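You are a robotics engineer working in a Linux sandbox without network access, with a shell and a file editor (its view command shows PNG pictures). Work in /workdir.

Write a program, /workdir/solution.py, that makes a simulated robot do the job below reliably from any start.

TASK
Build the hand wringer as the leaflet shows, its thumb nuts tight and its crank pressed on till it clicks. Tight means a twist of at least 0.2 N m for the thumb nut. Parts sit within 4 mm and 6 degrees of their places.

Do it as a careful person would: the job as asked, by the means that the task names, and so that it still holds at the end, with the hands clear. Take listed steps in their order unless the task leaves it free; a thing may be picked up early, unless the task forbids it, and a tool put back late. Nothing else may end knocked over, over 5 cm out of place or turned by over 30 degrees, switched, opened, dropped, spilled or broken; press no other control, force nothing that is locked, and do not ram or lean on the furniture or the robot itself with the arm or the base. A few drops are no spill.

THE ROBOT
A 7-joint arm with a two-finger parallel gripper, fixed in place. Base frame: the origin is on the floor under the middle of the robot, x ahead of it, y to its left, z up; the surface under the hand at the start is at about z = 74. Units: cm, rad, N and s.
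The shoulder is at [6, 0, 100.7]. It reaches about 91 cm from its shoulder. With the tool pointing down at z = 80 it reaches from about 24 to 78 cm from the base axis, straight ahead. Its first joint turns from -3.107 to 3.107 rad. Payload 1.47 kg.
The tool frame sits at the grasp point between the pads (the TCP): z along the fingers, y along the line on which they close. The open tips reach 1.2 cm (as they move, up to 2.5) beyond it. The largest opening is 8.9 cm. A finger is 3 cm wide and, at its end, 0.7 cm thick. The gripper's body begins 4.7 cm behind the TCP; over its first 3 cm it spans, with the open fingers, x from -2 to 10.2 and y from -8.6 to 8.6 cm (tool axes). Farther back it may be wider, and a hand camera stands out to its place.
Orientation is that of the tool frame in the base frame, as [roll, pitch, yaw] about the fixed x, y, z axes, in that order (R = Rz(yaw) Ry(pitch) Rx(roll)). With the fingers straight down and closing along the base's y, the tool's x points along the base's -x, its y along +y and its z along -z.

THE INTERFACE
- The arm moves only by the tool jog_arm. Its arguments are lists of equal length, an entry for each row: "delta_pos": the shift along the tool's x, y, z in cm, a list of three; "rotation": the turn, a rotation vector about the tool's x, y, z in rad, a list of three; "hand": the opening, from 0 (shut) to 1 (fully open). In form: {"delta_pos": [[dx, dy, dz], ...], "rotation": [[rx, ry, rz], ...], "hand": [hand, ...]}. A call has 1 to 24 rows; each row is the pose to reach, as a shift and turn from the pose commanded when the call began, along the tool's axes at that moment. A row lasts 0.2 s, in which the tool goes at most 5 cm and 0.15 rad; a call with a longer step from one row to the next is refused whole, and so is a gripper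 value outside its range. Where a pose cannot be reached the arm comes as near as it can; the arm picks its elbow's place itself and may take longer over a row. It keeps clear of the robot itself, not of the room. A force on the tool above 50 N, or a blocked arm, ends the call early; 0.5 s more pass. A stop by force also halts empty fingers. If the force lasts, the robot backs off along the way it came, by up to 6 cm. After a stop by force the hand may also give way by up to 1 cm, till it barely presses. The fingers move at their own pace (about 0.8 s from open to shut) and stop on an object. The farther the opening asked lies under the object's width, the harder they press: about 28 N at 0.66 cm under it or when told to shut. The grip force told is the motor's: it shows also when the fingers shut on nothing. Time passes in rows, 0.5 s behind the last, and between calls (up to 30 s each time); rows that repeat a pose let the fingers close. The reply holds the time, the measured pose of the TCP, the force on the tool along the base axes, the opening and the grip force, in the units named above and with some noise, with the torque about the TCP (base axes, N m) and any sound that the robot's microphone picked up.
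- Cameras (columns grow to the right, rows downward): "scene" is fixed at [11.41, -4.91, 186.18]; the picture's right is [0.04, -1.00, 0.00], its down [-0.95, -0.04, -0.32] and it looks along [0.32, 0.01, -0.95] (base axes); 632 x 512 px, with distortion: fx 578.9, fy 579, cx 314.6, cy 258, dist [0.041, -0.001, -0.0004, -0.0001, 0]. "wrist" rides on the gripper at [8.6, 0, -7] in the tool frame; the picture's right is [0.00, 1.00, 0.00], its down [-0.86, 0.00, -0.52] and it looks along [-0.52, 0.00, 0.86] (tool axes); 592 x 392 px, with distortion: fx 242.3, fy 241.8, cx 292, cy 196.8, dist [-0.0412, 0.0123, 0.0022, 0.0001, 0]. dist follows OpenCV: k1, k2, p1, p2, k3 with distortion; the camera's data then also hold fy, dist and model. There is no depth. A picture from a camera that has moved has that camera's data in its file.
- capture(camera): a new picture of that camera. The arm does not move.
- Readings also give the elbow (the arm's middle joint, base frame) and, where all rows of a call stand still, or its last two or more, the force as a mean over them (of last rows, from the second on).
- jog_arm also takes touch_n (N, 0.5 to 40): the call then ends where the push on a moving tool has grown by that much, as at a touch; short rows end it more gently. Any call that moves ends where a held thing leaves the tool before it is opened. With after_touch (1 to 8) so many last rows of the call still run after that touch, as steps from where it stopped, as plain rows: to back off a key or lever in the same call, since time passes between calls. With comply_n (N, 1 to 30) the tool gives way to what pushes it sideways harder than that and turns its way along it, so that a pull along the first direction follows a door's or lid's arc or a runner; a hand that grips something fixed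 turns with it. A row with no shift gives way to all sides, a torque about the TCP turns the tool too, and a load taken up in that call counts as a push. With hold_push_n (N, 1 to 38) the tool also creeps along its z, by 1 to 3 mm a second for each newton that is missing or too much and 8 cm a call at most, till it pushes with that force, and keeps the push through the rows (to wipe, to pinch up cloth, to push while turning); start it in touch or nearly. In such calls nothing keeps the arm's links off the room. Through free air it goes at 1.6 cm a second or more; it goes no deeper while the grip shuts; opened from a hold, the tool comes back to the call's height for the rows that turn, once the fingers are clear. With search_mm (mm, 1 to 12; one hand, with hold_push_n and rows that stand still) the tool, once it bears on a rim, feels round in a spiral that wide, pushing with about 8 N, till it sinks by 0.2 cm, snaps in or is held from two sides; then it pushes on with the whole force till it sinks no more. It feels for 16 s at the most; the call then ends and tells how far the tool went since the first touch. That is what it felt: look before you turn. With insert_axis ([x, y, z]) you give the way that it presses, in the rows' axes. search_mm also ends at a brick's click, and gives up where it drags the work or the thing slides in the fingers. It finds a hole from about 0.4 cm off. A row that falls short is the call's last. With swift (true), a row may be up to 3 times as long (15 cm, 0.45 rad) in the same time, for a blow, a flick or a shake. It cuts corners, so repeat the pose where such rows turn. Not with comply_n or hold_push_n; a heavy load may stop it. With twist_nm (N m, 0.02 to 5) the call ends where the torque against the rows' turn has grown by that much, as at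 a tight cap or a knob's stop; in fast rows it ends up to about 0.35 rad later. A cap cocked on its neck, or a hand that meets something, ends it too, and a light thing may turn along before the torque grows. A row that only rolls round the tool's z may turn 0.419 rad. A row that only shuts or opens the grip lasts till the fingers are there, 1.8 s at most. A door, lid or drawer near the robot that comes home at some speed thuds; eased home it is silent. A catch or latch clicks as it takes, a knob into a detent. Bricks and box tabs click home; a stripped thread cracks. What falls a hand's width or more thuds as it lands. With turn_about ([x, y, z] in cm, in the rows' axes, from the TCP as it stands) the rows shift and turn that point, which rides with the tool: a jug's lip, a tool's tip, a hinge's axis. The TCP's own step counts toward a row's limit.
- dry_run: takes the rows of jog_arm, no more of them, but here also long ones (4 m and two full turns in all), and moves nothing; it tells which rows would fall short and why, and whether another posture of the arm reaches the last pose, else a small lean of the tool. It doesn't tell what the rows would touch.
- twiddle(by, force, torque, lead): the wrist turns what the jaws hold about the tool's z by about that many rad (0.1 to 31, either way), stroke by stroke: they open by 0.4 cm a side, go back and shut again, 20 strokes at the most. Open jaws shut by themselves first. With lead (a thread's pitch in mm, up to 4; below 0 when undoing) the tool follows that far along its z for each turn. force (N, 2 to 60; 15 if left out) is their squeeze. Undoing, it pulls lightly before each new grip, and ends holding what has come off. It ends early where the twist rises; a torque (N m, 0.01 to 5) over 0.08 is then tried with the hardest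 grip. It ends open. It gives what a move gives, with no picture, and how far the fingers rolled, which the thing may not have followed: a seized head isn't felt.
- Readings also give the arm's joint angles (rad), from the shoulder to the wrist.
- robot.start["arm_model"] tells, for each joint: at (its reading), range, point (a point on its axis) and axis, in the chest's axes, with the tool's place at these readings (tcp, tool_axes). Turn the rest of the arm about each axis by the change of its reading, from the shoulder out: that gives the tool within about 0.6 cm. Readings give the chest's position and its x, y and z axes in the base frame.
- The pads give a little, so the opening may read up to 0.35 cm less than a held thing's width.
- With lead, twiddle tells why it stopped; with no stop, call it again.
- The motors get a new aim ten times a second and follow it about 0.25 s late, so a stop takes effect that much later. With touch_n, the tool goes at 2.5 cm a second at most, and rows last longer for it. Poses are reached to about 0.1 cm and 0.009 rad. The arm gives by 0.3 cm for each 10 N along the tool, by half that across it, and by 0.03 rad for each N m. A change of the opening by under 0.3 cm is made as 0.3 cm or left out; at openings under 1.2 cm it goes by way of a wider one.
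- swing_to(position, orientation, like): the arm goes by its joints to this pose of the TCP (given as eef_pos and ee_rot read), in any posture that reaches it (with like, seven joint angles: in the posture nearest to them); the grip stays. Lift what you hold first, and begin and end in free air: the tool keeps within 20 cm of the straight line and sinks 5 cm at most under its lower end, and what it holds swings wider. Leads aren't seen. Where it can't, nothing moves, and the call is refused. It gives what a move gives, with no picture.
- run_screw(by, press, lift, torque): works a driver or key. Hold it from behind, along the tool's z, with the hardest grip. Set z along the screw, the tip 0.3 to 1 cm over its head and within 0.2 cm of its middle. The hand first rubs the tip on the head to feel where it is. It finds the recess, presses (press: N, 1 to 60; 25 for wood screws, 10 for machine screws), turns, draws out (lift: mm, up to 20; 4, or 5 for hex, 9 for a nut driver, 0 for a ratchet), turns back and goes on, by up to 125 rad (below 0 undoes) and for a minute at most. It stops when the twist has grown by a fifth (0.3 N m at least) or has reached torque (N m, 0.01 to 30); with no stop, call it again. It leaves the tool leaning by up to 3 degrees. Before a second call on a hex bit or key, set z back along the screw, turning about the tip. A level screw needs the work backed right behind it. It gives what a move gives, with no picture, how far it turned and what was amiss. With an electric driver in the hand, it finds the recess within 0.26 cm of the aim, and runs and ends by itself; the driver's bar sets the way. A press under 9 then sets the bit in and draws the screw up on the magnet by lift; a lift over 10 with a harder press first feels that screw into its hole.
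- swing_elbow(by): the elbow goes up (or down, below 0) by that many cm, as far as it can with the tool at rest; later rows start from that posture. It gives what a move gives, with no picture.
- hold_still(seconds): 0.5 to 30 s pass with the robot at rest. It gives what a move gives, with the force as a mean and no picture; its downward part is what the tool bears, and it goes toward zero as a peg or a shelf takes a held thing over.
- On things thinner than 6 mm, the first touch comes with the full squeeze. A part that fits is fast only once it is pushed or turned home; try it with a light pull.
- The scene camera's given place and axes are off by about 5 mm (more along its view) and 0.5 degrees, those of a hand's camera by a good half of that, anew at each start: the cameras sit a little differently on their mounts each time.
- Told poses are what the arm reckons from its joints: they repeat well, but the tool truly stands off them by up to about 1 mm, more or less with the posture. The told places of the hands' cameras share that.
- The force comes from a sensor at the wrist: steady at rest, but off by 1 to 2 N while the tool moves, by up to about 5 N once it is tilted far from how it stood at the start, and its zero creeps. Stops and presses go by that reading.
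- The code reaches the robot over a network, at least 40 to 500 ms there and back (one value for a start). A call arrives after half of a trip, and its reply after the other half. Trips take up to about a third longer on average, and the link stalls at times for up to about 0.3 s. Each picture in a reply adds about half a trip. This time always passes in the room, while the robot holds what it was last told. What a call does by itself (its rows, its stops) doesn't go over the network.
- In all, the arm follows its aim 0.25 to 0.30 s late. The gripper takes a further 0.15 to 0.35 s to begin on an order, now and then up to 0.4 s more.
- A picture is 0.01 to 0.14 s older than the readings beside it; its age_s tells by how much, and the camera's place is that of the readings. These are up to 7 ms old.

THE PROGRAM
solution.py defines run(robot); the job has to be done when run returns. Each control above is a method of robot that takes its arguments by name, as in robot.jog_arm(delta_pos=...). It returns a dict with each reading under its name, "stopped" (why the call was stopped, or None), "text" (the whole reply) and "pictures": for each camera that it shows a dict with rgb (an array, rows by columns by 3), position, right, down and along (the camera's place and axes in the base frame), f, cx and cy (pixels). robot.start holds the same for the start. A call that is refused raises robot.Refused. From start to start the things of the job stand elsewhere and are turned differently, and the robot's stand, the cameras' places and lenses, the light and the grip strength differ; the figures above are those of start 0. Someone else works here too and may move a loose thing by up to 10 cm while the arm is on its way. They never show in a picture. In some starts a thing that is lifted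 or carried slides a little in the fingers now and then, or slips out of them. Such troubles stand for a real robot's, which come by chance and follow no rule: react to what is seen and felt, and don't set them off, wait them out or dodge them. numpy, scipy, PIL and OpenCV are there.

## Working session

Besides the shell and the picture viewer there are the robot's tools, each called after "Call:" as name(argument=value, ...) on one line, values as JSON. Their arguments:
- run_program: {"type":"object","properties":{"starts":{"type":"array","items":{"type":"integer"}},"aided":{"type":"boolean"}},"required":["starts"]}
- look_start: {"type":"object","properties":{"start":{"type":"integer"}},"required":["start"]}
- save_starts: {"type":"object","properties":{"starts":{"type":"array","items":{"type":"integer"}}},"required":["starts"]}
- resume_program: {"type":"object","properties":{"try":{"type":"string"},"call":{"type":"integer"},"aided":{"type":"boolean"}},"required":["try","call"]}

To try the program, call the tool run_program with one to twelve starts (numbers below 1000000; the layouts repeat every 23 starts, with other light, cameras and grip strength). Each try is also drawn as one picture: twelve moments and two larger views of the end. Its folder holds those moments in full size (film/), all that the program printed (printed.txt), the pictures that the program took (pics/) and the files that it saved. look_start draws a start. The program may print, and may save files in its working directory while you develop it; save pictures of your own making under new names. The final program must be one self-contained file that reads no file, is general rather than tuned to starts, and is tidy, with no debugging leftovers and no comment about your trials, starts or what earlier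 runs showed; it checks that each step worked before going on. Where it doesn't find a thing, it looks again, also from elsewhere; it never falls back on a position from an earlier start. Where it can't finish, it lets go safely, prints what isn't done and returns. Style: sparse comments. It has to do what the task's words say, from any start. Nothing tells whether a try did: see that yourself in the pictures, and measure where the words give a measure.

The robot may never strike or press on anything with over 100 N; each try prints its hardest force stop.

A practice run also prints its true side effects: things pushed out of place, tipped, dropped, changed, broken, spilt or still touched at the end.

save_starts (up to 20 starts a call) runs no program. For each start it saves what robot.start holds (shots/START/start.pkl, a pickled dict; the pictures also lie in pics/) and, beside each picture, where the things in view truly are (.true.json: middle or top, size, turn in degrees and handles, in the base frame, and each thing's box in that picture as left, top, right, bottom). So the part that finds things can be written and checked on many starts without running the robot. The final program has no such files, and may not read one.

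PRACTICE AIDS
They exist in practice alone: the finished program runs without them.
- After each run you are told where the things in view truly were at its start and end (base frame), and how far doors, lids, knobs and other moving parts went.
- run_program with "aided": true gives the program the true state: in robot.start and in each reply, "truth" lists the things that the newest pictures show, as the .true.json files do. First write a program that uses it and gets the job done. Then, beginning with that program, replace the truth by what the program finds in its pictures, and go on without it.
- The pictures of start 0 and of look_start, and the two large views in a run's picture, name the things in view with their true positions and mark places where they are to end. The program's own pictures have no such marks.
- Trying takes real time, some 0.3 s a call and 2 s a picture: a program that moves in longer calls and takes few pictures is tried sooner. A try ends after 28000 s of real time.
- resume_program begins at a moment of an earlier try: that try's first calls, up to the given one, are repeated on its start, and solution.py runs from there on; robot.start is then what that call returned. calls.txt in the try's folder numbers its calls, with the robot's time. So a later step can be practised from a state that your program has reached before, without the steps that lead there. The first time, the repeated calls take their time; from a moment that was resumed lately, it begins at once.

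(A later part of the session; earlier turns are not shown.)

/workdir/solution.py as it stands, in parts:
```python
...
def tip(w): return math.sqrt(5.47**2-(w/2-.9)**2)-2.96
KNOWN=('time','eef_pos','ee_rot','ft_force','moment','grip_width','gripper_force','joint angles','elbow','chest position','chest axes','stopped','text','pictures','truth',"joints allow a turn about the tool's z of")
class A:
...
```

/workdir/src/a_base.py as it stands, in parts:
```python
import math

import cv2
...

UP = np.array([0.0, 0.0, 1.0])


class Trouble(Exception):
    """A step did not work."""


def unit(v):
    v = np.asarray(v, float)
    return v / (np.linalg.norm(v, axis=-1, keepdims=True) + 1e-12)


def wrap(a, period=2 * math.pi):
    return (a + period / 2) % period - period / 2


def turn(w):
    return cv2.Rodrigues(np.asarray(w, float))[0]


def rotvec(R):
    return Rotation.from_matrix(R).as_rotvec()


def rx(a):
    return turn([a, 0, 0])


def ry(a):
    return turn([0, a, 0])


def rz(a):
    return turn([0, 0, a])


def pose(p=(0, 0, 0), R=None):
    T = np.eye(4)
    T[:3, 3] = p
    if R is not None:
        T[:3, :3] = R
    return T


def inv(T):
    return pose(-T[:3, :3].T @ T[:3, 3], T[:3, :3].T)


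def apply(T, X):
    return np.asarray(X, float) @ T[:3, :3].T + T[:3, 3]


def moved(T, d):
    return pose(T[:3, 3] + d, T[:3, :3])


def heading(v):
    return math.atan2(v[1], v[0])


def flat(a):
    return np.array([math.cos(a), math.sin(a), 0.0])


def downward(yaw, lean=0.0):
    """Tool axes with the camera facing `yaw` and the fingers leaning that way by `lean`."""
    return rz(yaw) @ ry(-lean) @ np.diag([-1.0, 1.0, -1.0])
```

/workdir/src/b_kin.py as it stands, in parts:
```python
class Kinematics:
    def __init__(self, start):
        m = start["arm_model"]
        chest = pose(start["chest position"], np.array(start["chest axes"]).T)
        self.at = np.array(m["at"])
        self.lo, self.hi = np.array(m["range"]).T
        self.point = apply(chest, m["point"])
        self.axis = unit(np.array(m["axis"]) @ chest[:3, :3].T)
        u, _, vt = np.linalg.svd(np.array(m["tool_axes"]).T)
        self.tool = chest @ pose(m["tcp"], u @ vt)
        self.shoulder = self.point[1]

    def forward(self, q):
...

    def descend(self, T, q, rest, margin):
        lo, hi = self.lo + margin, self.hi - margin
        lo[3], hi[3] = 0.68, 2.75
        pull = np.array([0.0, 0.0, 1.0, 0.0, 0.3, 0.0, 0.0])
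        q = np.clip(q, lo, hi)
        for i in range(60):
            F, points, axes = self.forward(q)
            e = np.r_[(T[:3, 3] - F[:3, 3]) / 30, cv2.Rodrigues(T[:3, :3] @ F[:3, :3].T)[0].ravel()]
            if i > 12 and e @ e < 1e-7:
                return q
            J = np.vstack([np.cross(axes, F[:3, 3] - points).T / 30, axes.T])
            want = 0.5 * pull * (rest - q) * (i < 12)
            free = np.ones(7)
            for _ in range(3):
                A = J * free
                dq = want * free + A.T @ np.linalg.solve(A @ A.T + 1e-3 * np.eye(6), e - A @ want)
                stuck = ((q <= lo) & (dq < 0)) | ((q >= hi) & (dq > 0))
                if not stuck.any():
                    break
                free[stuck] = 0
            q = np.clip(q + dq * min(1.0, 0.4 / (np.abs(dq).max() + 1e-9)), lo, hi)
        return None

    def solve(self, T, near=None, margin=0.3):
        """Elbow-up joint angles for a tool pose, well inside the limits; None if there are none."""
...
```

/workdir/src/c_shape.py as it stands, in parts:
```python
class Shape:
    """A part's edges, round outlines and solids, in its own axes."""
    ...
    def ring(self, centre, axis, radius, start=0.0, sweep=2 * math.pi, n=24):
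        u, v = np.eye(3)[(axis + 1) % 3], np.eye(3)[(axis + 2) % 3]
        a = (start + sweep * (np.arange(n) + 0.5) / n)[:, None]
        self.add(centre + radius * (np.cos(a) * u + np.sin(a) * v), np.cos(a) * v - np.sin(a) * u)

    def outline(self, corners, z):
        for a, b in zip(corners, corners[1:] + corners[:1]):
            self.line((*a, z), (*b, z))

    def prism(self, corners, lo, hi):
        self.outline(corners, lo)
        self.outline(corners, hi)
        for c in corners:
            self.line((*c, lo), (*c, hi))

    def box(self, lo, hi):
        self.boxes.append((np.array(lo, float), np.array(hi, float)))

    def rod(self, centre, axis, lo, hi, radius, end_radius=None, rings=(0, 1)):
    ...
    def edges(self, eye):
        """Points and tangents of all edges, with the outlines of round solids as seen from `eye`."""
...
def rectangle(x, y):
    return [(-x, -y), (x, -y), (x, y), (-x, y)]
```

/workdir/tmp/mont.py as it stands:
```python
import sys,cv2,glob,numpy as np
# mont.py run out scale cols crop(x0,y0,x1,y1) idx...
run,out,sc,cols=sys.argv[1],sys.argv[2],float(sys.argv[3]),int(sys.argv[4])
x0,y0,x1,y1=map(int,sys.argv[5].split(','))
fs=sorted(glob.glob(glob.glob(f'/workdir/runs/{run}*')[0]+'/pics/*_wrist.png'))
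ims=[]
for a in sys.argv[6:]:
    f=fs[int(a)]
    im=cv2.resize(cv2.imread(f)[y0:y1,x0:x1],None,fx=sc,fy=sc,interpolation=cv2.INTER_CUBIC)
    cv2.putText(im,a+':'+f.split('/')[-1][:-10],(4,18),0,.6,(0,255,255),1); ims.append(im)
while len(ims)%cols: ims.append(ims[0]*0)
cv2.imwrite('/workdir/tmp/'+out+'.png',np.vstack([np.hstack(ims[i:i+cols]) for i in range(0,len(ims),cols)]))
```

```bash
cd /workdir; cat > src/d_kinds.py <<'EOF'


class Kind(Shape):
    """A kind of part: its shape, colours, ways of lying, like turns and places to grip."""

    def __init__(self, name, count, colours, step, axis=None):
        super().__init__(step)
        self.name, self.count, self.colours, self.axis = name, count, colours.split(), axis
        self.rests, self.twins, self.grips = [np.eye(3)], [np.eye(3), rz(math.pi)], []

    @functools.cached_property
    def hull(self):
        points = [np.array(list(itertools.product(*zip(lo, hi)))) for lo, hi in self.boxes]
        rims = Shape()
        for centre, axis, lo, hi, radius in self.rounds:
            for t in (lo, hi):
                rims.ring(centre + np.eye(3)[axis] * t, axis, radius, start=-math.pi / 16, n=16)
        return np.vstack(points + [rims.points])

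    @functools.cached_property
    def middle(self):
        return (self.hull.min(0) + self.hull.max(0)) / 2

    @functools.cached_property
    def radius(self):
        return np.linalg.norm(self.hull - self.middle, axis=1).max()

    @functools.cached_property
    def skin(self):
        return np.vstack([self.hull, self.edges(np.array([70.0, 80.0, 90.0]))[0][::3]])

    def resting(self, R, xy, level):
        """The pose with axes R whose middle is over xy and whose lowest point is at `level`."""
        return pose([*(np.asarray(xy[:2]) - (R @ self.middle)[:2]), level - (self.hull @ R[2]).min()], R)


def make_bed():
    k = Kind("bed", 1, "green", 0.6)
    k.box((-14.5, -6.5, 0), (14.5, 6.5, 2.1))
    k.outline(rectangle(14.41, 6.44), 2.1)
    k.outline(rectangle(9.39, 3.18), 2.43)
    k.outline(rectangle(9.09, 2.94), 2.43)
    for x, y in rectangle(ROD_X, ROD_Y):
        k.rod((x, y, 0), 2, 2.1, ROD_TOP, 0.4, rings=(1,))
    return k


def make_pan():
    k = Kind("drip pan", 1, "white zinc", 0.5)
    k.box((-8.98, -2.82, 0), (8.98, 2.82, 1.6))
    k.outline(rectangle(8.96, 2.85), 0)
    k.outline(rectangle(8.96, 2.85), 1.6)
    k.outline(rectangle(8.74, 2.63), 1.6)
    return k


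def make_block(name, colour, height, grooves):
    k = Kind(name, 2, colour, 0.3)
    k.box((-1.1, -4.15, 0), (1.1, 4.15, height))
    k.prism(rectangle(1.1, 4.18), 0, height)
    for z, side in itertools.product((0, height), (-1, 1)):
        k.ring((0, side * ROD_Y, z), 2, 0.48, n=12)
        if z in grooves:
            k.line((-1.1, side * 0.56, z), (1.1, side * 0.56, z))
    for z, x in itertools.product(grooves, (-1.1, 1.1)):
        k.ring((x, 0, z), 0, 0.56, math.pi * (z > 0), math.pi, n=6)
    k.rests += [ry(math.pi / 2), rx(math.pi / 2)]
    return k


def make_pedestal():
    k = make_block("pedestal block", "green", 5.0, [5.0])
    k.rests.append(ry(math.pi))
    return k


def make_wood():
    k = make_block("wooden block", "brown", 4.05, [0, 4.05])
    k.twins += [rx(math.pi), ry(math.pi)]
    return k


def make_pressure():
    k = make_block("pressure block", "red", 1.78, [0])
    k.box((-1.0, -1.27, 1.0), (1.0, 1.27, 3.6))
    k.prism(rectangle(1.0, 1.25), 1.78, 3.6)
    return k


def make_roller(name, colour, end):
    k = Kind(name, 1, colour, 0.5, axis=0)
    k.rod((0, 0, 0), 0, -9.9, 9.9, 2.0)
    k.rod((0, 0, 0), 0, -10.25, 10.25, 0.88)
    k.rod((0, 0, 0), 0, -12.95, end, 0.5)
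    return k


def make_drive():
    k = make_roller("drive roller", "white", 16.38)
    k.rod((0, 0, 0), 0, 14.24, COLLAR, 0.89)
    k.twins = [np.eye(3)]
    return k


def make_idle():
    return make_roller("idle roller", "tan", 12.95)


def make_bridge():
    k = Kind("bridge", 1, "red", 0.4)
    half = [(10.4, -1.5), (10.4, -4.18), (12.6, -4.18), (12.6, 4.18), (10.4, 4.18), (10.4, 1.5)]
    k.prism(half + [(-x, -y) for x, y in half], 0, 0.75)
    k.prism(rectangle(7.47, 0.68), 0.75, 2.55)
    k.box((-12.6, -1.5, 0), (12.6, 1.5, 0.8))
    k.box((10.4, -4.2, 0), (12.6, 4.2, 0.8))
    k.box((-12.6, -4.2, 0), (-10.4, 4.2, 0.8))
    k.box((-7.5, -0.7, 0), (7.5, 0.7, 2.6))
    for x, y in rectangle(ROD_X, ROD_Y):
        k.ring((x, y, 0.75), 2, 0.49, n=12)
    return k


def make_spring():
    k = Kind("spring", 4, "black", 0.2, axis=2)
    k.rod((0, 0, 0), 2, 0, 2.4, 0.72)
    k.rests.append(ry(math.pi / 2))
    k.twins = [np.eye(3), rx(math.pi)]
    return k


def make_nut():
    k = Kind("thumb nut", 4, "brass", 0.2, axis=2)
    k.rod((0, 0, 0), 2, 0.54, 1.6, 1.29)
    k.rod((0, 0, 0), 2, 0, 0.54, 0.75, rings=(0,))
    for z in (0, 1.6):
        k.ring((0, 0, z), 2, 0.42, n=12)
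    k.rests += [ry(math.pi / 2), ry(math.pi)]
    k.twins = [np.eye(3)]
    return k


def make_crank():
    k = Kind("crank", 1, "red brown", 0.25)
    k.rod((0, 0, 0), 0, 0, 1.82, 1.07)
    k.ring((0, 0, 0), 0, 0.6, n=12)
    k.box((0.85, -0.9, -4.52), (1.61, 0.9, 0))
    for x, y in itertools.product((0.85, 1.61), (-0.9, 0.9)):
        k.line((x, y, -0.8), (x, y, -4.52))
    k.rod((0, 0, -4.52), 0, 0.85, 1.61, 0.9)
    k.rod((0, 0, -4.52), 0, 1.8, 6.0, 0.83, 1.03, rings=())
    k.rod((0, 0, -4.52), 0, 6.0, 6.43, 0.75, rings=(1,))
    k.rests = [rx(math.pi / 2), rx(-math.pi / 2)]
    k.twins = [np.eye(3)]
    return k


def make_leaflet():
    k = Kind("leaflet", 1, "white zinc", 1.5)
    k.box((0, -21, 0), (0.4, 21, 29.7))
    corners = [(0, -21, 0), (0, 21, 0), (0, 21, 29.7), (0, -21, 29.7)]
    for a, b in zip(corners, corners[1:] + corners[:1]):
        k.line(a, b)
    k.rests = [ry(math.pi / 6)]
    k.twins = [np.eye(3)]
    return k


BED, PAN, BRIDGE, CRANK, LEAFLET = make_bed(), make_pan(), make_bridge(), make_crank(), make_leaflet()
PEDESTAL, WOOD, PRESSURE = make_pedestal(), make_wood(), make_pressure()
DRIVE, IDLE, SPRING, NUT = make_drive(), make_idle(), make_spring(), make_nut()


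class Thing:
    def __init__(self, kind, T):
        self.kind, self.T = kind, T
        self.score, self.seat = 0.0, None

    @property
    def middle(self):
        return apply(self.T, self.kind.middle)

    def distance(self, X):
        return self.kind.distance(apply(inv(self.T), X))

    def entry(self, X, D, grow=0.0):
        back = inv(self.T)
        return self.kind.entry(apply(back, X), D @ back[:3, :3].T, grow)
EOF
python3 - <<'EOF'
p='/workdir/src/a_base.py'
s=open(p).read()
s=s.replace("import math\n","import functools\nimport itertools\nimport math\n",1)
s=s.replace("UP = np.array([0.0, 0.0, 1.0])\n","""UP = np.array([0.0, 0.0, 1.0])
TABLE, BOARD = 74.0, 0.9
ROD_X, ROD_Y, ROD_TOP, COLLAR = 11.5, 3.0, 17.07, 15.04
OPEN = 8.88
CAMERA = np.array([8.6, 0.0, -7.0])
CAMERA_TILT = math.atan2(0.52, 0.86)
""")
open(p,'w').write(s)
EOF
cat > src/h_world.py <<'EOF'


def tip(opening):
    """How far the fingertips reach beyond the TCP."""
    return math.sqrt(5.47 ** 2 - (opening / 2 - 0.9) ** 2) - 2.96


@functools.lru_cache(maxsize=None)
def hand_balls(opening):
    """The gripper as balls [x, y, z, radius] in the tool's axes."""
    w, t, balls = opening / 2, tip(opening), []

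    def grid(xs, ys, zs, radius):
        balls.extend((x, side * y, z, radius) for x in xs for y in ys for z in zs for side in (-1, 1))

    def link(a, b, radius):
        for f in (0.25, 0.5, 0.75, 1.0):
            grid((-0.6, 0.6), [a[0] + f * (b[0] - a[0])], [a[1] + f * (b[1] - a[1])], radius)

    grid(np.linspace(-1.5, 1.5, 7), (w, w + 0.7), [t], 0.0)
    grid(np.linspace(-1.15, 1.15, 5), [w + 0.35], t - np.linspace(0.35, 3.55, 6), 0.35)
    grid((-0.35, 0.35), [w + 0.85], t - np.linspace(1.35, 3.9, 4), 0.45)
    knuckle, bulge = (w + 1.0, t - 4.5), (min(w + 4.2, 7.8), t - 7.2)
    grid((-0.65, 0.65), [knuckle[0]], [knuckle[1]], 0.65)
    link(knuckle, (2.0, -7.4), 0.7)
    link(knuckle, bulge, 0.8)
    link(bulge, (3.5, -9.0), 0.8)
    grid((-1.2, -0.05, 1.1, 2.2), np.linspace(0.5, 4.3, 5), [-5.5], 0.8)
    grid((-0.9, 0.5, 1.9), np.linspace(0.7, 4.0, 3), [-7.0], 1.1)
    grid((-1.7, 1.7), (1.0, 3.1), (-10.0, -12.5, -15.0), 2.1)
    grid([-4.1], [0.9], (-9.4, -10.6), 1.3)
    grid([9.3], [0.6], [-7.9], 1.9)
    link((0.5, -12.0), (0.5, -22.0), 4.2)
    balls.extend((x, 0.0, z, 1.5) for x, z in ((5.0, -11.5), (7.3, -10.0)))
    return np.array(balls)


class World:
    """What stands on the table, as last seen."""

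    def __init__(self):
        self.things = []

    def of(self, kind):
        return [t for t in self.things if t.kind is kind]

    def clearance(self, balls, skip=(), enough=5.0):
        X, radii = balls[:, :3], balls[:, 3]
        best = min(enough, (X[:, 2] - radii).min() - TABLE)
        for thing in self.things:
            if thing not in skip:
                local = apply(inv(thing.T), X)
                gap = np.maximum(np.abs(local - thing.kind.middle) - np.ptp(thing.kind.hull, axis=0) / 2, 0)
                near = np.linalg.norm(gap, axis=1) - radii < max(best, 0.01)
                if near.any():
                    best = min(best, (thing.kind.distance(local[near]) - radii[near]).min())
        return best


def placed(T, balls):
    return np.c_[apply(T, balls[:, :3]), balls[:, 3]]


def specks(points):
    return np.c_[points, np.zeros(len(points))]
EOF
cat > src/i_arm.py <<'EOF'


def between(A, B, f):
    return pose(A[:3, 3] + f * (B[:3, 3] - A[:3, 3]), A[:3, :3] @ turn(f * rotvec(A[:3, :3].T @ B[:3, :3])))


def apart(A, B):
    return np.linalg.norm(A[:3, 3] - B[:3, 3]), np.linalg.norm(rotvec(A[:3, :3].T @ B[:3, :3]))


class Lost(Trouble):
    """The held part left the fingers."""


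class Arm:
    """Moves the hand, keeping it and its load clear of what is known."""

    def __init__(self, robot, world):
        self.robot, self.world, self.kin = robot, world, Kinematics(robot.start)
        self.load, self.grasp = None, None
        self.read(robot.start)
        self.aim = self.T
        self.opening = 0.0 if self.reply["gripper_force"] > 10 else min(OPEN, self.width)

    def read(self, reply):
        self.reply = reply
        self.T = pose(reply["eef_pos"], Rotation.from_euler("xyz", reply["ee_rot"]).as_matrix())
        self.q, self.width = np.array(reply["joint angles"]), reply["grip_width"]
        self.force = np.array(reply.get("mean force", reply["ft_force"]))
        self.stopped, self.heard = reply["stopped"] or "", str(reply.get("heard", ""))
        if self.load:
            self.load.T = self.T @ inv(self.grasp)

    def after(self, reply, goal):
        self.read(reply)
        self.aim = goal if not self.stopped and apart(goal, self.T)[0] < 0.18 else self.T
        if self.load and ("left the tool" in self.stopped or (self.opening == 0 and self.width < 0.5)):
            name, self.load = self.load.kind.name, None
            raise Lost(f"the {name} slipped out of the fingers")
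        return not self.stopped

    def rows(self, poses, **options):
        """Runs through the poses; False if something stopped the tool."""
        for i in range(0, len(poses), 24):
            steps = [inv(self.aim) @ T for T in poses[i:i + 24]]
            reply = self.robot.jog_arm(delta_pos=[D[:3, 3].tolist() for D in steps],
                                       rotation=[rotvec(D[:3, :3]).tolist() for D in steps],
                                       hand=[self.opening / OPEN] * len(steps), **options)
            if not self.after(reply, poses[i:i + 24][-1]):
                return False
        return True

    def line(self, T, step=3.0, rest=0, **options):
        far, angle = apart(self.aim, T)
        n = int(max(far / step, angle / 0.12)) + 1
        return self.rows([between(self.aim, T, (i + 1) / n) for i in range(n)] + [T] * rest, **options)

    def grip(self, opening):
        self.opening = min(OPEN, opening)
        self.rows([self.aim] * 3)

    def room(self, T, q=None, opening=None):
        """The least gap between the known things and the hand at T, with its load and forearm."""
        balls = [placed(T, hand_balls(round(self.width if opening is None else opening, 1)))]
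        if self.load:
            balls.append(specks(apply(T @ inv(self.grasp), self.load.kind.skin)))
        if q is not None:
            balls.append(self.kin.links(q))
        return self.world.clearance(np.vstack(balls), skip=[self.load])

    def clear_line(self, A, B, margin):
        far, angle = apart(A, B)
        n = int(max(far / 2, angle / 0.15)) + 1
        ends = min(self.room(A), self.room(B))
        return all(self.room(between(A, B, i / n)) >= min(margin, ends - 0.15) for i in range(1, n))

    def gate(self, T, height):
        """A pose at `height` or more over T, drawn in towards the shoulder as far as needed, and its joints."""
        inward = -unit((T[:3, 3] - self.kin.shoulder) * [1, 1, 0])
        for pull in (0, 3, 6, 10, 15):
            G = moved(T, UP * max(0.0, height - T[2, 3]) + inward * pull)
            q = self.kin.solve(G, self.q)
            if q is not None and self.clear_line(T, G, 1.0):
                return G, q
        return None, None

    def sweep(self, a, b):
        """Waypoints for going by the joints from a to b; None if that passes close to anything."""
        n = int(np.abs(b - a).max() / 0.05) + 2
        path = [a + (b - a) * f for f in np.linspace(0, 1, n)]
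        poses = [self.kin.forward(q)[0] for q in path]
        if any(self.room(T, q) < 3.0 for T, q in zip(poses, path)):
            return None
        for pieces in range(1, 6):
            marks = np.linspace(0, n - 1, pieces + 1).round().astype(int)
            if all(self.bow(poses[i:j + 1]) < 9 for i, j in zip(marks, marks[1:])):
                break
        return [(poses[i], path[i]) for i in marks[1:]]

    @staticmethod
    def bow(poses):
        X = np.array([T[:3, 3] for T in poses])
        sag = min(X[0, 2], X[-1, 2]) - X[:, 2].min()
        return max(np.linalg.norm(X - np.linspace(X[0], X[-1], len(X)), axis=1).max(), 3 * sag)

    def swing(self, T, q):
        try:
            reply = self.robot.swing_to(position=T[:3, 3].tolist(), like=q.tolist(),
                                        orientation=Rotation.from_matrix(T[:3, :3]).as_euler("xyz").tolist())
        except self.robot.Refused as why:
            raise Trouble(f"a swing was refused: {why}")
        if not self.after(reply, T):
            raise Trouble(f"a swing was stopped: {self.stopped}")

    def travel(self, T):
        """Goes to T through free air."""
        q = self.kin.solve(T, self.q)
        if q is None:
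            raise Trouble("a pose is out of reach")
        if np.abs(q - self.q).max() > 0.9 or apart(self.aim, T)[0] > 25 or not self.clear_line(self.aim, T, 2.0):
            self.cross(T)
        if apart(self.aim, T) > (0.01, 0.0) and not self.line(T):
            raise Trouble(f"the way was blocked: {self.stopped}")
        if apart(self.T, T)[0] > 0.5:
            raise Trouble("the arm fell short")

    def cross(self, T):
        for height in np.arange(min(self.aim[2, 3], T[2, 3]), TABLE + 45, 3.0):
            (A, _), (B, b) = self.gate(self.aim, height), self.gate(T, height)
            if A is None or B is None:
                continue
            stops = self.sweep(self.kin.descend(A, self.q, self.q, 0.0, True), b)
            if stops:
                if apart(self.aim, A)[0] > 0.01 and not self.line(A):
                    raise Trouble(f"the way up was blocked: {self.stopped}")
                for stop in stops[:-1] + [(B, b)]:
                    self.swing(*stop)
                return
        raise Trouble("there is no free way")
EOF
python3 - <<'EOF'
p='/workdir/src/b_kin.py'
s=open(p).read()
s=s.replace("def descend(self, T, q, rest, margin):","def descend(self, T, q, rest, margin, anyway=False):")
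s=s.replace("""lo, hi)
        return None
""","""lo, hi)
        return q if anyway else None
""")
s=s.replace("""    def descend(""","""    def links(self, q):
        \"\"\"The forearm and wrist as balls [x, y, z, radius].\"\"\"
        T, points, _ = self.forward(q)
        wrist = points[5] + (points[6] - points[5]) @ (np.eye(3) - np.outer(T[:3, 2], T[:3, 2]))
        X = np.vstack([np.linspace(points[3], points[5], 6), wrist])
        return np.c_[X, np.full(len(X), 6.5)]

    def descend(""")
open(p,'w').write(s)
EOF
cat > exp/e6.py <<'EOF'


import pickle
def eye_pose(target, yaw, tilt, distance):
    R = downward(yaw, tilt - CAMERA_TILT)
    ray = flat(yaw) * math.sin(tilt - 0.1) - UP * math.cos(tilt - 0.1)
    return pose(np.asarray(target) - distance * ray - R @ CAMERA, R)

def run(robot):
    w = World(); a = Arm(robot, w); rec = []; seen = []
    def note(tr):
        for t in tr:
            if not any(s['name'] == t['name'] and np.linalg.norm(np.subtract(s['centre'], t['centre'])) < 1 for s in seen): seen.append(t)
    def shot(tag):
        r = robot.capture(camera='wrist'); p = dict(r['pictures']['wrist']); p.pop('rgb'); note(r['truth'])
        rec.append(dict(tag=tag, pic=p, T=a.T, w=a.width))
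    note(robot.start['truth'])
    c = robot.start['pictures']['scene']; e, d = np.array(c['position']), np.array(c['along'])
    mid = heading(e + d * (TABLE - e[2]) / d[2] - a.kin.shoulder)
    b = [t for t in seen if 'bed' in t['name']][0]
    w.things.append(Thing(BED, pose((*b['centre'][:2], 74), rz(math.radians(b['yaw'])))))
    angles = mid + np.radians([-50, -25, 0, 25, 50])
    if heading(a.T[:3, 3] - a.kin.shoulder) > mid: angles = angles[::-1]
    for az in angles:
        a.travel(eye_pose(a.kin.shoulder * [1, 1, 0] + flat(az) * 55 + UP * TABLE, az + math.pi, 0.0, 38)); shot('survey')
    B = w.things[0].T; az = heading(B[:3, 3] - a.kin.shoulder)
    for yaw in (-1.9, 0, 1.9):
        try: a.travel(eye_pose(B[:3, 3] + 6 * UP, az + math.pi + yaw, 0.35, 30)); shot('bed')
        except Trouble as t: print('bed', t)
    small = [t for t in seen if any(n in t['name'] for n in ('block', 'spring', 'nut', 'crank'))]
    small.sort(key=lambda t: -t['tilt']); done = []
    todo = [np.array(t['centre']) for t in small] + [np.array(t['centre']) for t in seen if 'pan' in t['name']]
    for p in todo:
        if any(np.linalg.norm(p - x) < 9 for x in done): continue
        done.append(p); az = heading(p - a.kin.shoulder); n = 0
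        for dy, tilt in ((.7, .45), (-.7, .45), (0, .3), (.9, .25), (-.9, .25), (0, 0), (0, -.3)):
            T = eye_pose(p, az + math.pi + dy, tilt, 21); q = a.kin.solve(T)
            if q is None or a.room(T, q) < 2: continue
            try: a.travel(T); shot('close %d' % len(done)); n += 1
            except Trouble as t: print('close', t)
            if n == 2: break
        if n < 2: print('only', n, p)
    st = {k: v for k, v in robot.start.items() if k != 'pictures'}
    st['wrist'] = {k: v for k, v in robot.start['pictures']['wrist'].items() if k != 'rgb'}
    pickle.dump(dict(rec=rec, seen=seen, start=st), open('data.pkl', 'wb'))
    print(len(rec), len(seen), a.reply['time'])
EOF
cat src/a_base.py src/b_kin.py src/c_shape.py src/d_kinds.py src/h_world.py src/i_arm.py exp/e6.py > solution.py; python3 -c "import solution"
```

```text
(no output)
```

Call:
run_program(starts=[92,94], aided=true)

```text
start 92: the program ran to its end; ended at 74 s after 53 calls; force stops 0; side effects: none; picture: runs/015_start92/film.png
truly, at the start (base frame, cm): wringer bed middle [47.5, -1.4, 82.5], turned 135.0 degrees; drip pan middle [46.8, 34.7, 75.7], turned 1.0 degrees; pedestal block middle [35.0, -28.8, 77.4], turned -2.0 degrees; wooden block middle [40.5, -28.8, 76.9], turned -2.0 degrees; pressure block middle [46.0, -28.8, 76.7], turned -2.0 degrees; pedestal block middle [35.0, -41.2, 77.4], turned 2.0 degrees; wooden block middle [40.5, -41.2, 76.9], turned 2.0 degrees; pressure block middle [46.0, -41.2, 76.7], turned 2.0 degrees; drive roller middle [47.3, 21.1, 76.9], turned -89.0 degrees; idle roller middle [47.0, 28.1, 76.9], turned -89.0 degrees; wringer bridge middle [46.6, 42.7, 76.2], turned 1.0 degrees; pressure spring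 middle [30.7, -19.9, 75.2], turned 59.0 degrees; pressure spring middle [52.8, -38.4, 76.1], turned -160.0 degrees; pressure spring middle [51.2, -34.6, 76.1], turned 170.0 degrees; pressure spring middle [52.1, -51.3, 75.2], turned -67.0 degrees; thumb nut middle [49.6, -19.6, 74.8], turned -103.0 degrees
truly, at the end (base frame, cm): wringer bed middle [47.5, -1.4, 82.5], turned 135.0 degrees; drip pan middle [46.8, 34.7, 75.7], turned 1.0 degrees; pedestal block middle [35.0, -28.8, 77.4], turned -2.0 degrees; wooden block middle [40.5, -28.8, 76.9], turned -2.0 degrees; pressure block middle [46.0, -28.8, 76.7], turned -2.0 degrees; pedestal block middle [35.0, -41.2, 77.4], turned 2.0 degrees; wooden block middle [40.5, -41.2, 76.9], turned 2.0 degrees; pressure block middle [46.0, -41.2, 76.7], turned 2.0 degrees; drive roller middle [47.3, 21.1, 76.9], turned -89.0 degrees; idle roller middle [47.0, 28.1, 76.9], turned -89.0 degrees; wringer bridge middle [46.6, 42.7, 76.2], turned 1.0 degrees; pressure spring middle [30.7, -19.9, 75.2], turned 59.0 degrees; pressure spring middle [52.8, -38.4, 76.1], turned -160.0 degrees; pressure spring middle [51.2, -34.6, 76.1], turned 170.0 degrees; pressure spring middle [52.1, -51.3, 75.2], turned -67.0 degrees; thumb nut middle [49.6, -19.6, 74.8], turned -103.0 degrees
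24 16 73.7

start 94: the program ran to its end; ended at 69 s after 52 calls; force stops 0; side effects: none; picture: runs/015_start94/film.png
truly, at the start (base frame, cm): wringer bed middle [38.9, 41.1, 82.5], turned -37.0 degrees; drip pan middle [9.0, 63.9, 75.7], turned 47.0 degrees; pedestal block middle [49.2, 15.3, 77.4], turned -161.0 degrees; wooden block middle [77.8, 10.6, 75.1], turned 137.0 degrees; pressure block middle [52.9, 19.2, 76.7], turned 43.0 degrees; pedestal block middle [53.9, 2.7, 77.4], turned 47.0 degrees; wooden block middle [57.8, 6.6, 76.9], turned 47.0 degrees; pressure block middle [61.7, 10.5, 76.7], turned 47.0 degrees; drive roller middle [19.1, 54.7, 76.9], turned -43.0 degrees; idle roller middle [13.9, 59.4, 76.9], turned -43.0 degrees; wringer bridge middle [3.2, 69.3, 76.2], turned 47.0 degrees; pressure spring middle [46.5, 24.5, 74.7], turned -116.0 degrees; pressure spring middle [65.9, 12.9, 76.1], turned 55.0 degrees; pressure spring middle [59.3, 16.8, 76.1], turned -130.0 degrees; pressure spring middle [62.2, -2.5, 75.2], turned 144.0 degrees; thumb nut middle [58.5, 28.9, 75.7], turned -45.0 degrees
truly, at the end (base frame, cm): wringer bed middle [38.9, 41.1, 82.5], turned -37.0 degrees; drip pan middle [9.0, 63.9, 75.7], turned 47.0 degrees; pedestal block middle [49.2, 15.3, 77.4], turned -161.0 degrees; wooden block middle [77.8, 10.6, 75.1], turned 137.0 degrees; pressure block middle [52.9, 19.2, 76.7], turned 43.0 degrees; pedestal block middle [53.9, 2.7, 77.4], turned 47.0 degrees; wooden block middle [57.8, 6.6, 76.9], turned 47.0 degrees; pressure block middle [61.7, 10.5, 76.7], turned 47.0 degrees; drive roller middle [19.1, 54.7, 76.9], turned -43.0 degrees; idle roller middle [13.9, 59.4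, 76.9], turned -43.0 degrees; wringer bridge middle [3.2, 69.3, 76.2], turned 47.0 degrees; pressure spring middle [46.5, 24.5, 74.7], turned -116.0 degrees; pressure spring middle [65.9, 12.9, 76.1], turned 55.0 degrees; pressure spring middle [59.3, 16.8, 76.1], turned -130.0 degrees; pressure spring middle [62.2, -2.5, 75.2], turned 144.0 degrees; thumb nut middle [58.5, 28.9, 75.7], turned -45.0 degrees
24 16 68.4
```

```bash
cd /workdir; ls runs/015_start94 runs/015_start94/pics | head -20; python3 tmp/mont.py 015_start94 a 0.8 4 0,0,592,392 0 1 2 3 4 5 6 7 8 9 10 11 12 13 14 15
```

```text
runs/015_start94:
calls.txt
data.pkl
film
film.png
pics
printed.txt
solution.py

runs/015_start94/pics:
000_scene.json
000_scene.png
000_wrist.json
000_wrist.png
002_wrist.json
002_wrist.png
005_wrist.json
005_wrist.png
007_wrist.json
007_wrist.png
```

View /workdir/tmp/a.png

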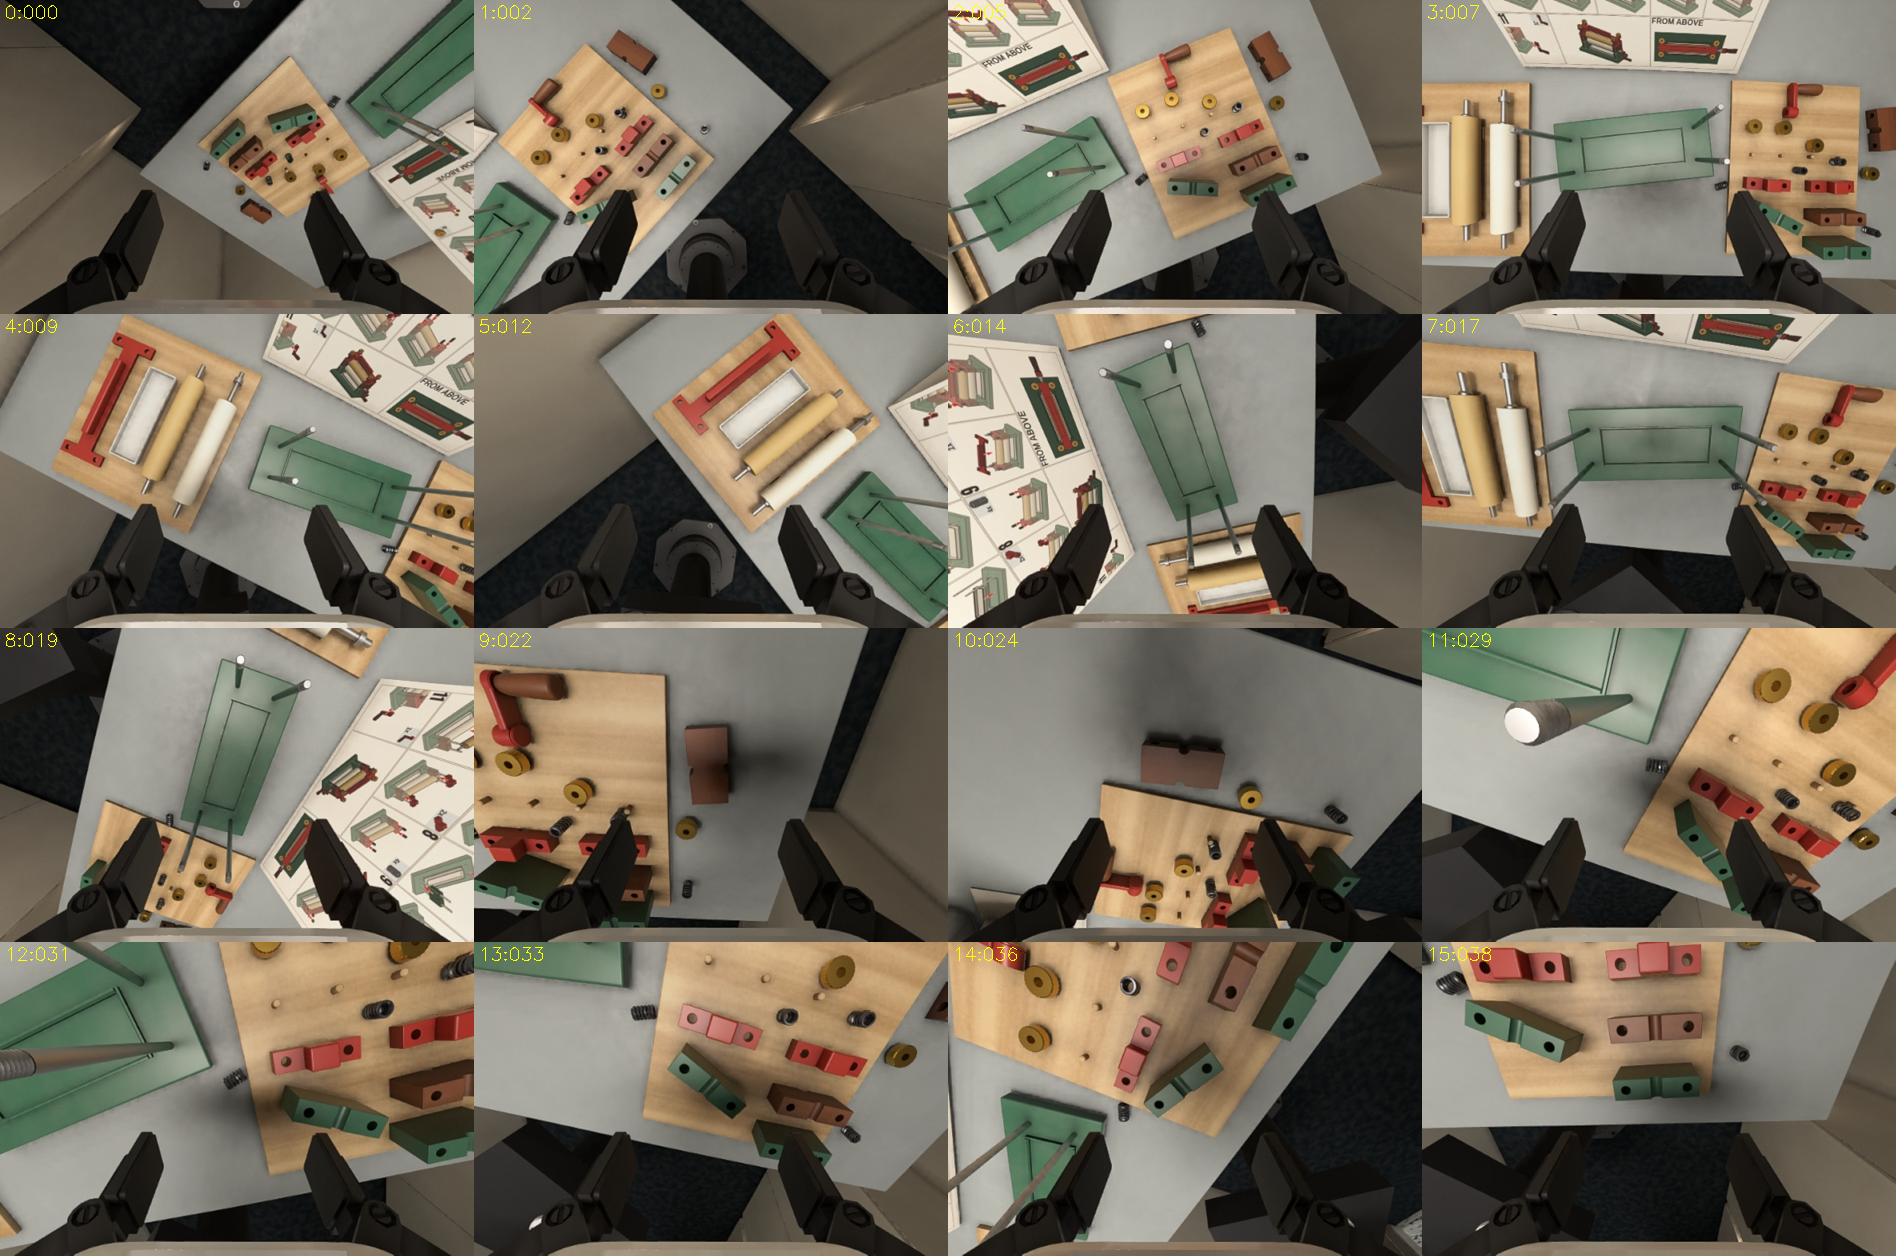

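```bash
cd /workdir; python3 - <<'EOF'
p='/workdir/exp/e6.py'
s=open(p).read()
s=s.replace("    for p in todo:","    pan = [t for t in seen if 'pan' in t['name']][0]; ty = round(wrap(math.radians(pan['yaw']), math.pi) / (math.pi / 4)) * math.pi / 4\n    todo.insert(0, np.array(pan['centre']) + rz(ty) @ [13, -68, 0])\n    for p in todo:")
s=s.replace("w = World(); a","w = World(); a")
open(p,'w').write(s)
EOF
cat src/a_base.py src/b_kin.py src/c_shape.py src/d_kinds.py src/h_world.py src/i_arm.py exp/e6.py > solution.py; python3 -c "import solution"
```

```text
(no output)
```

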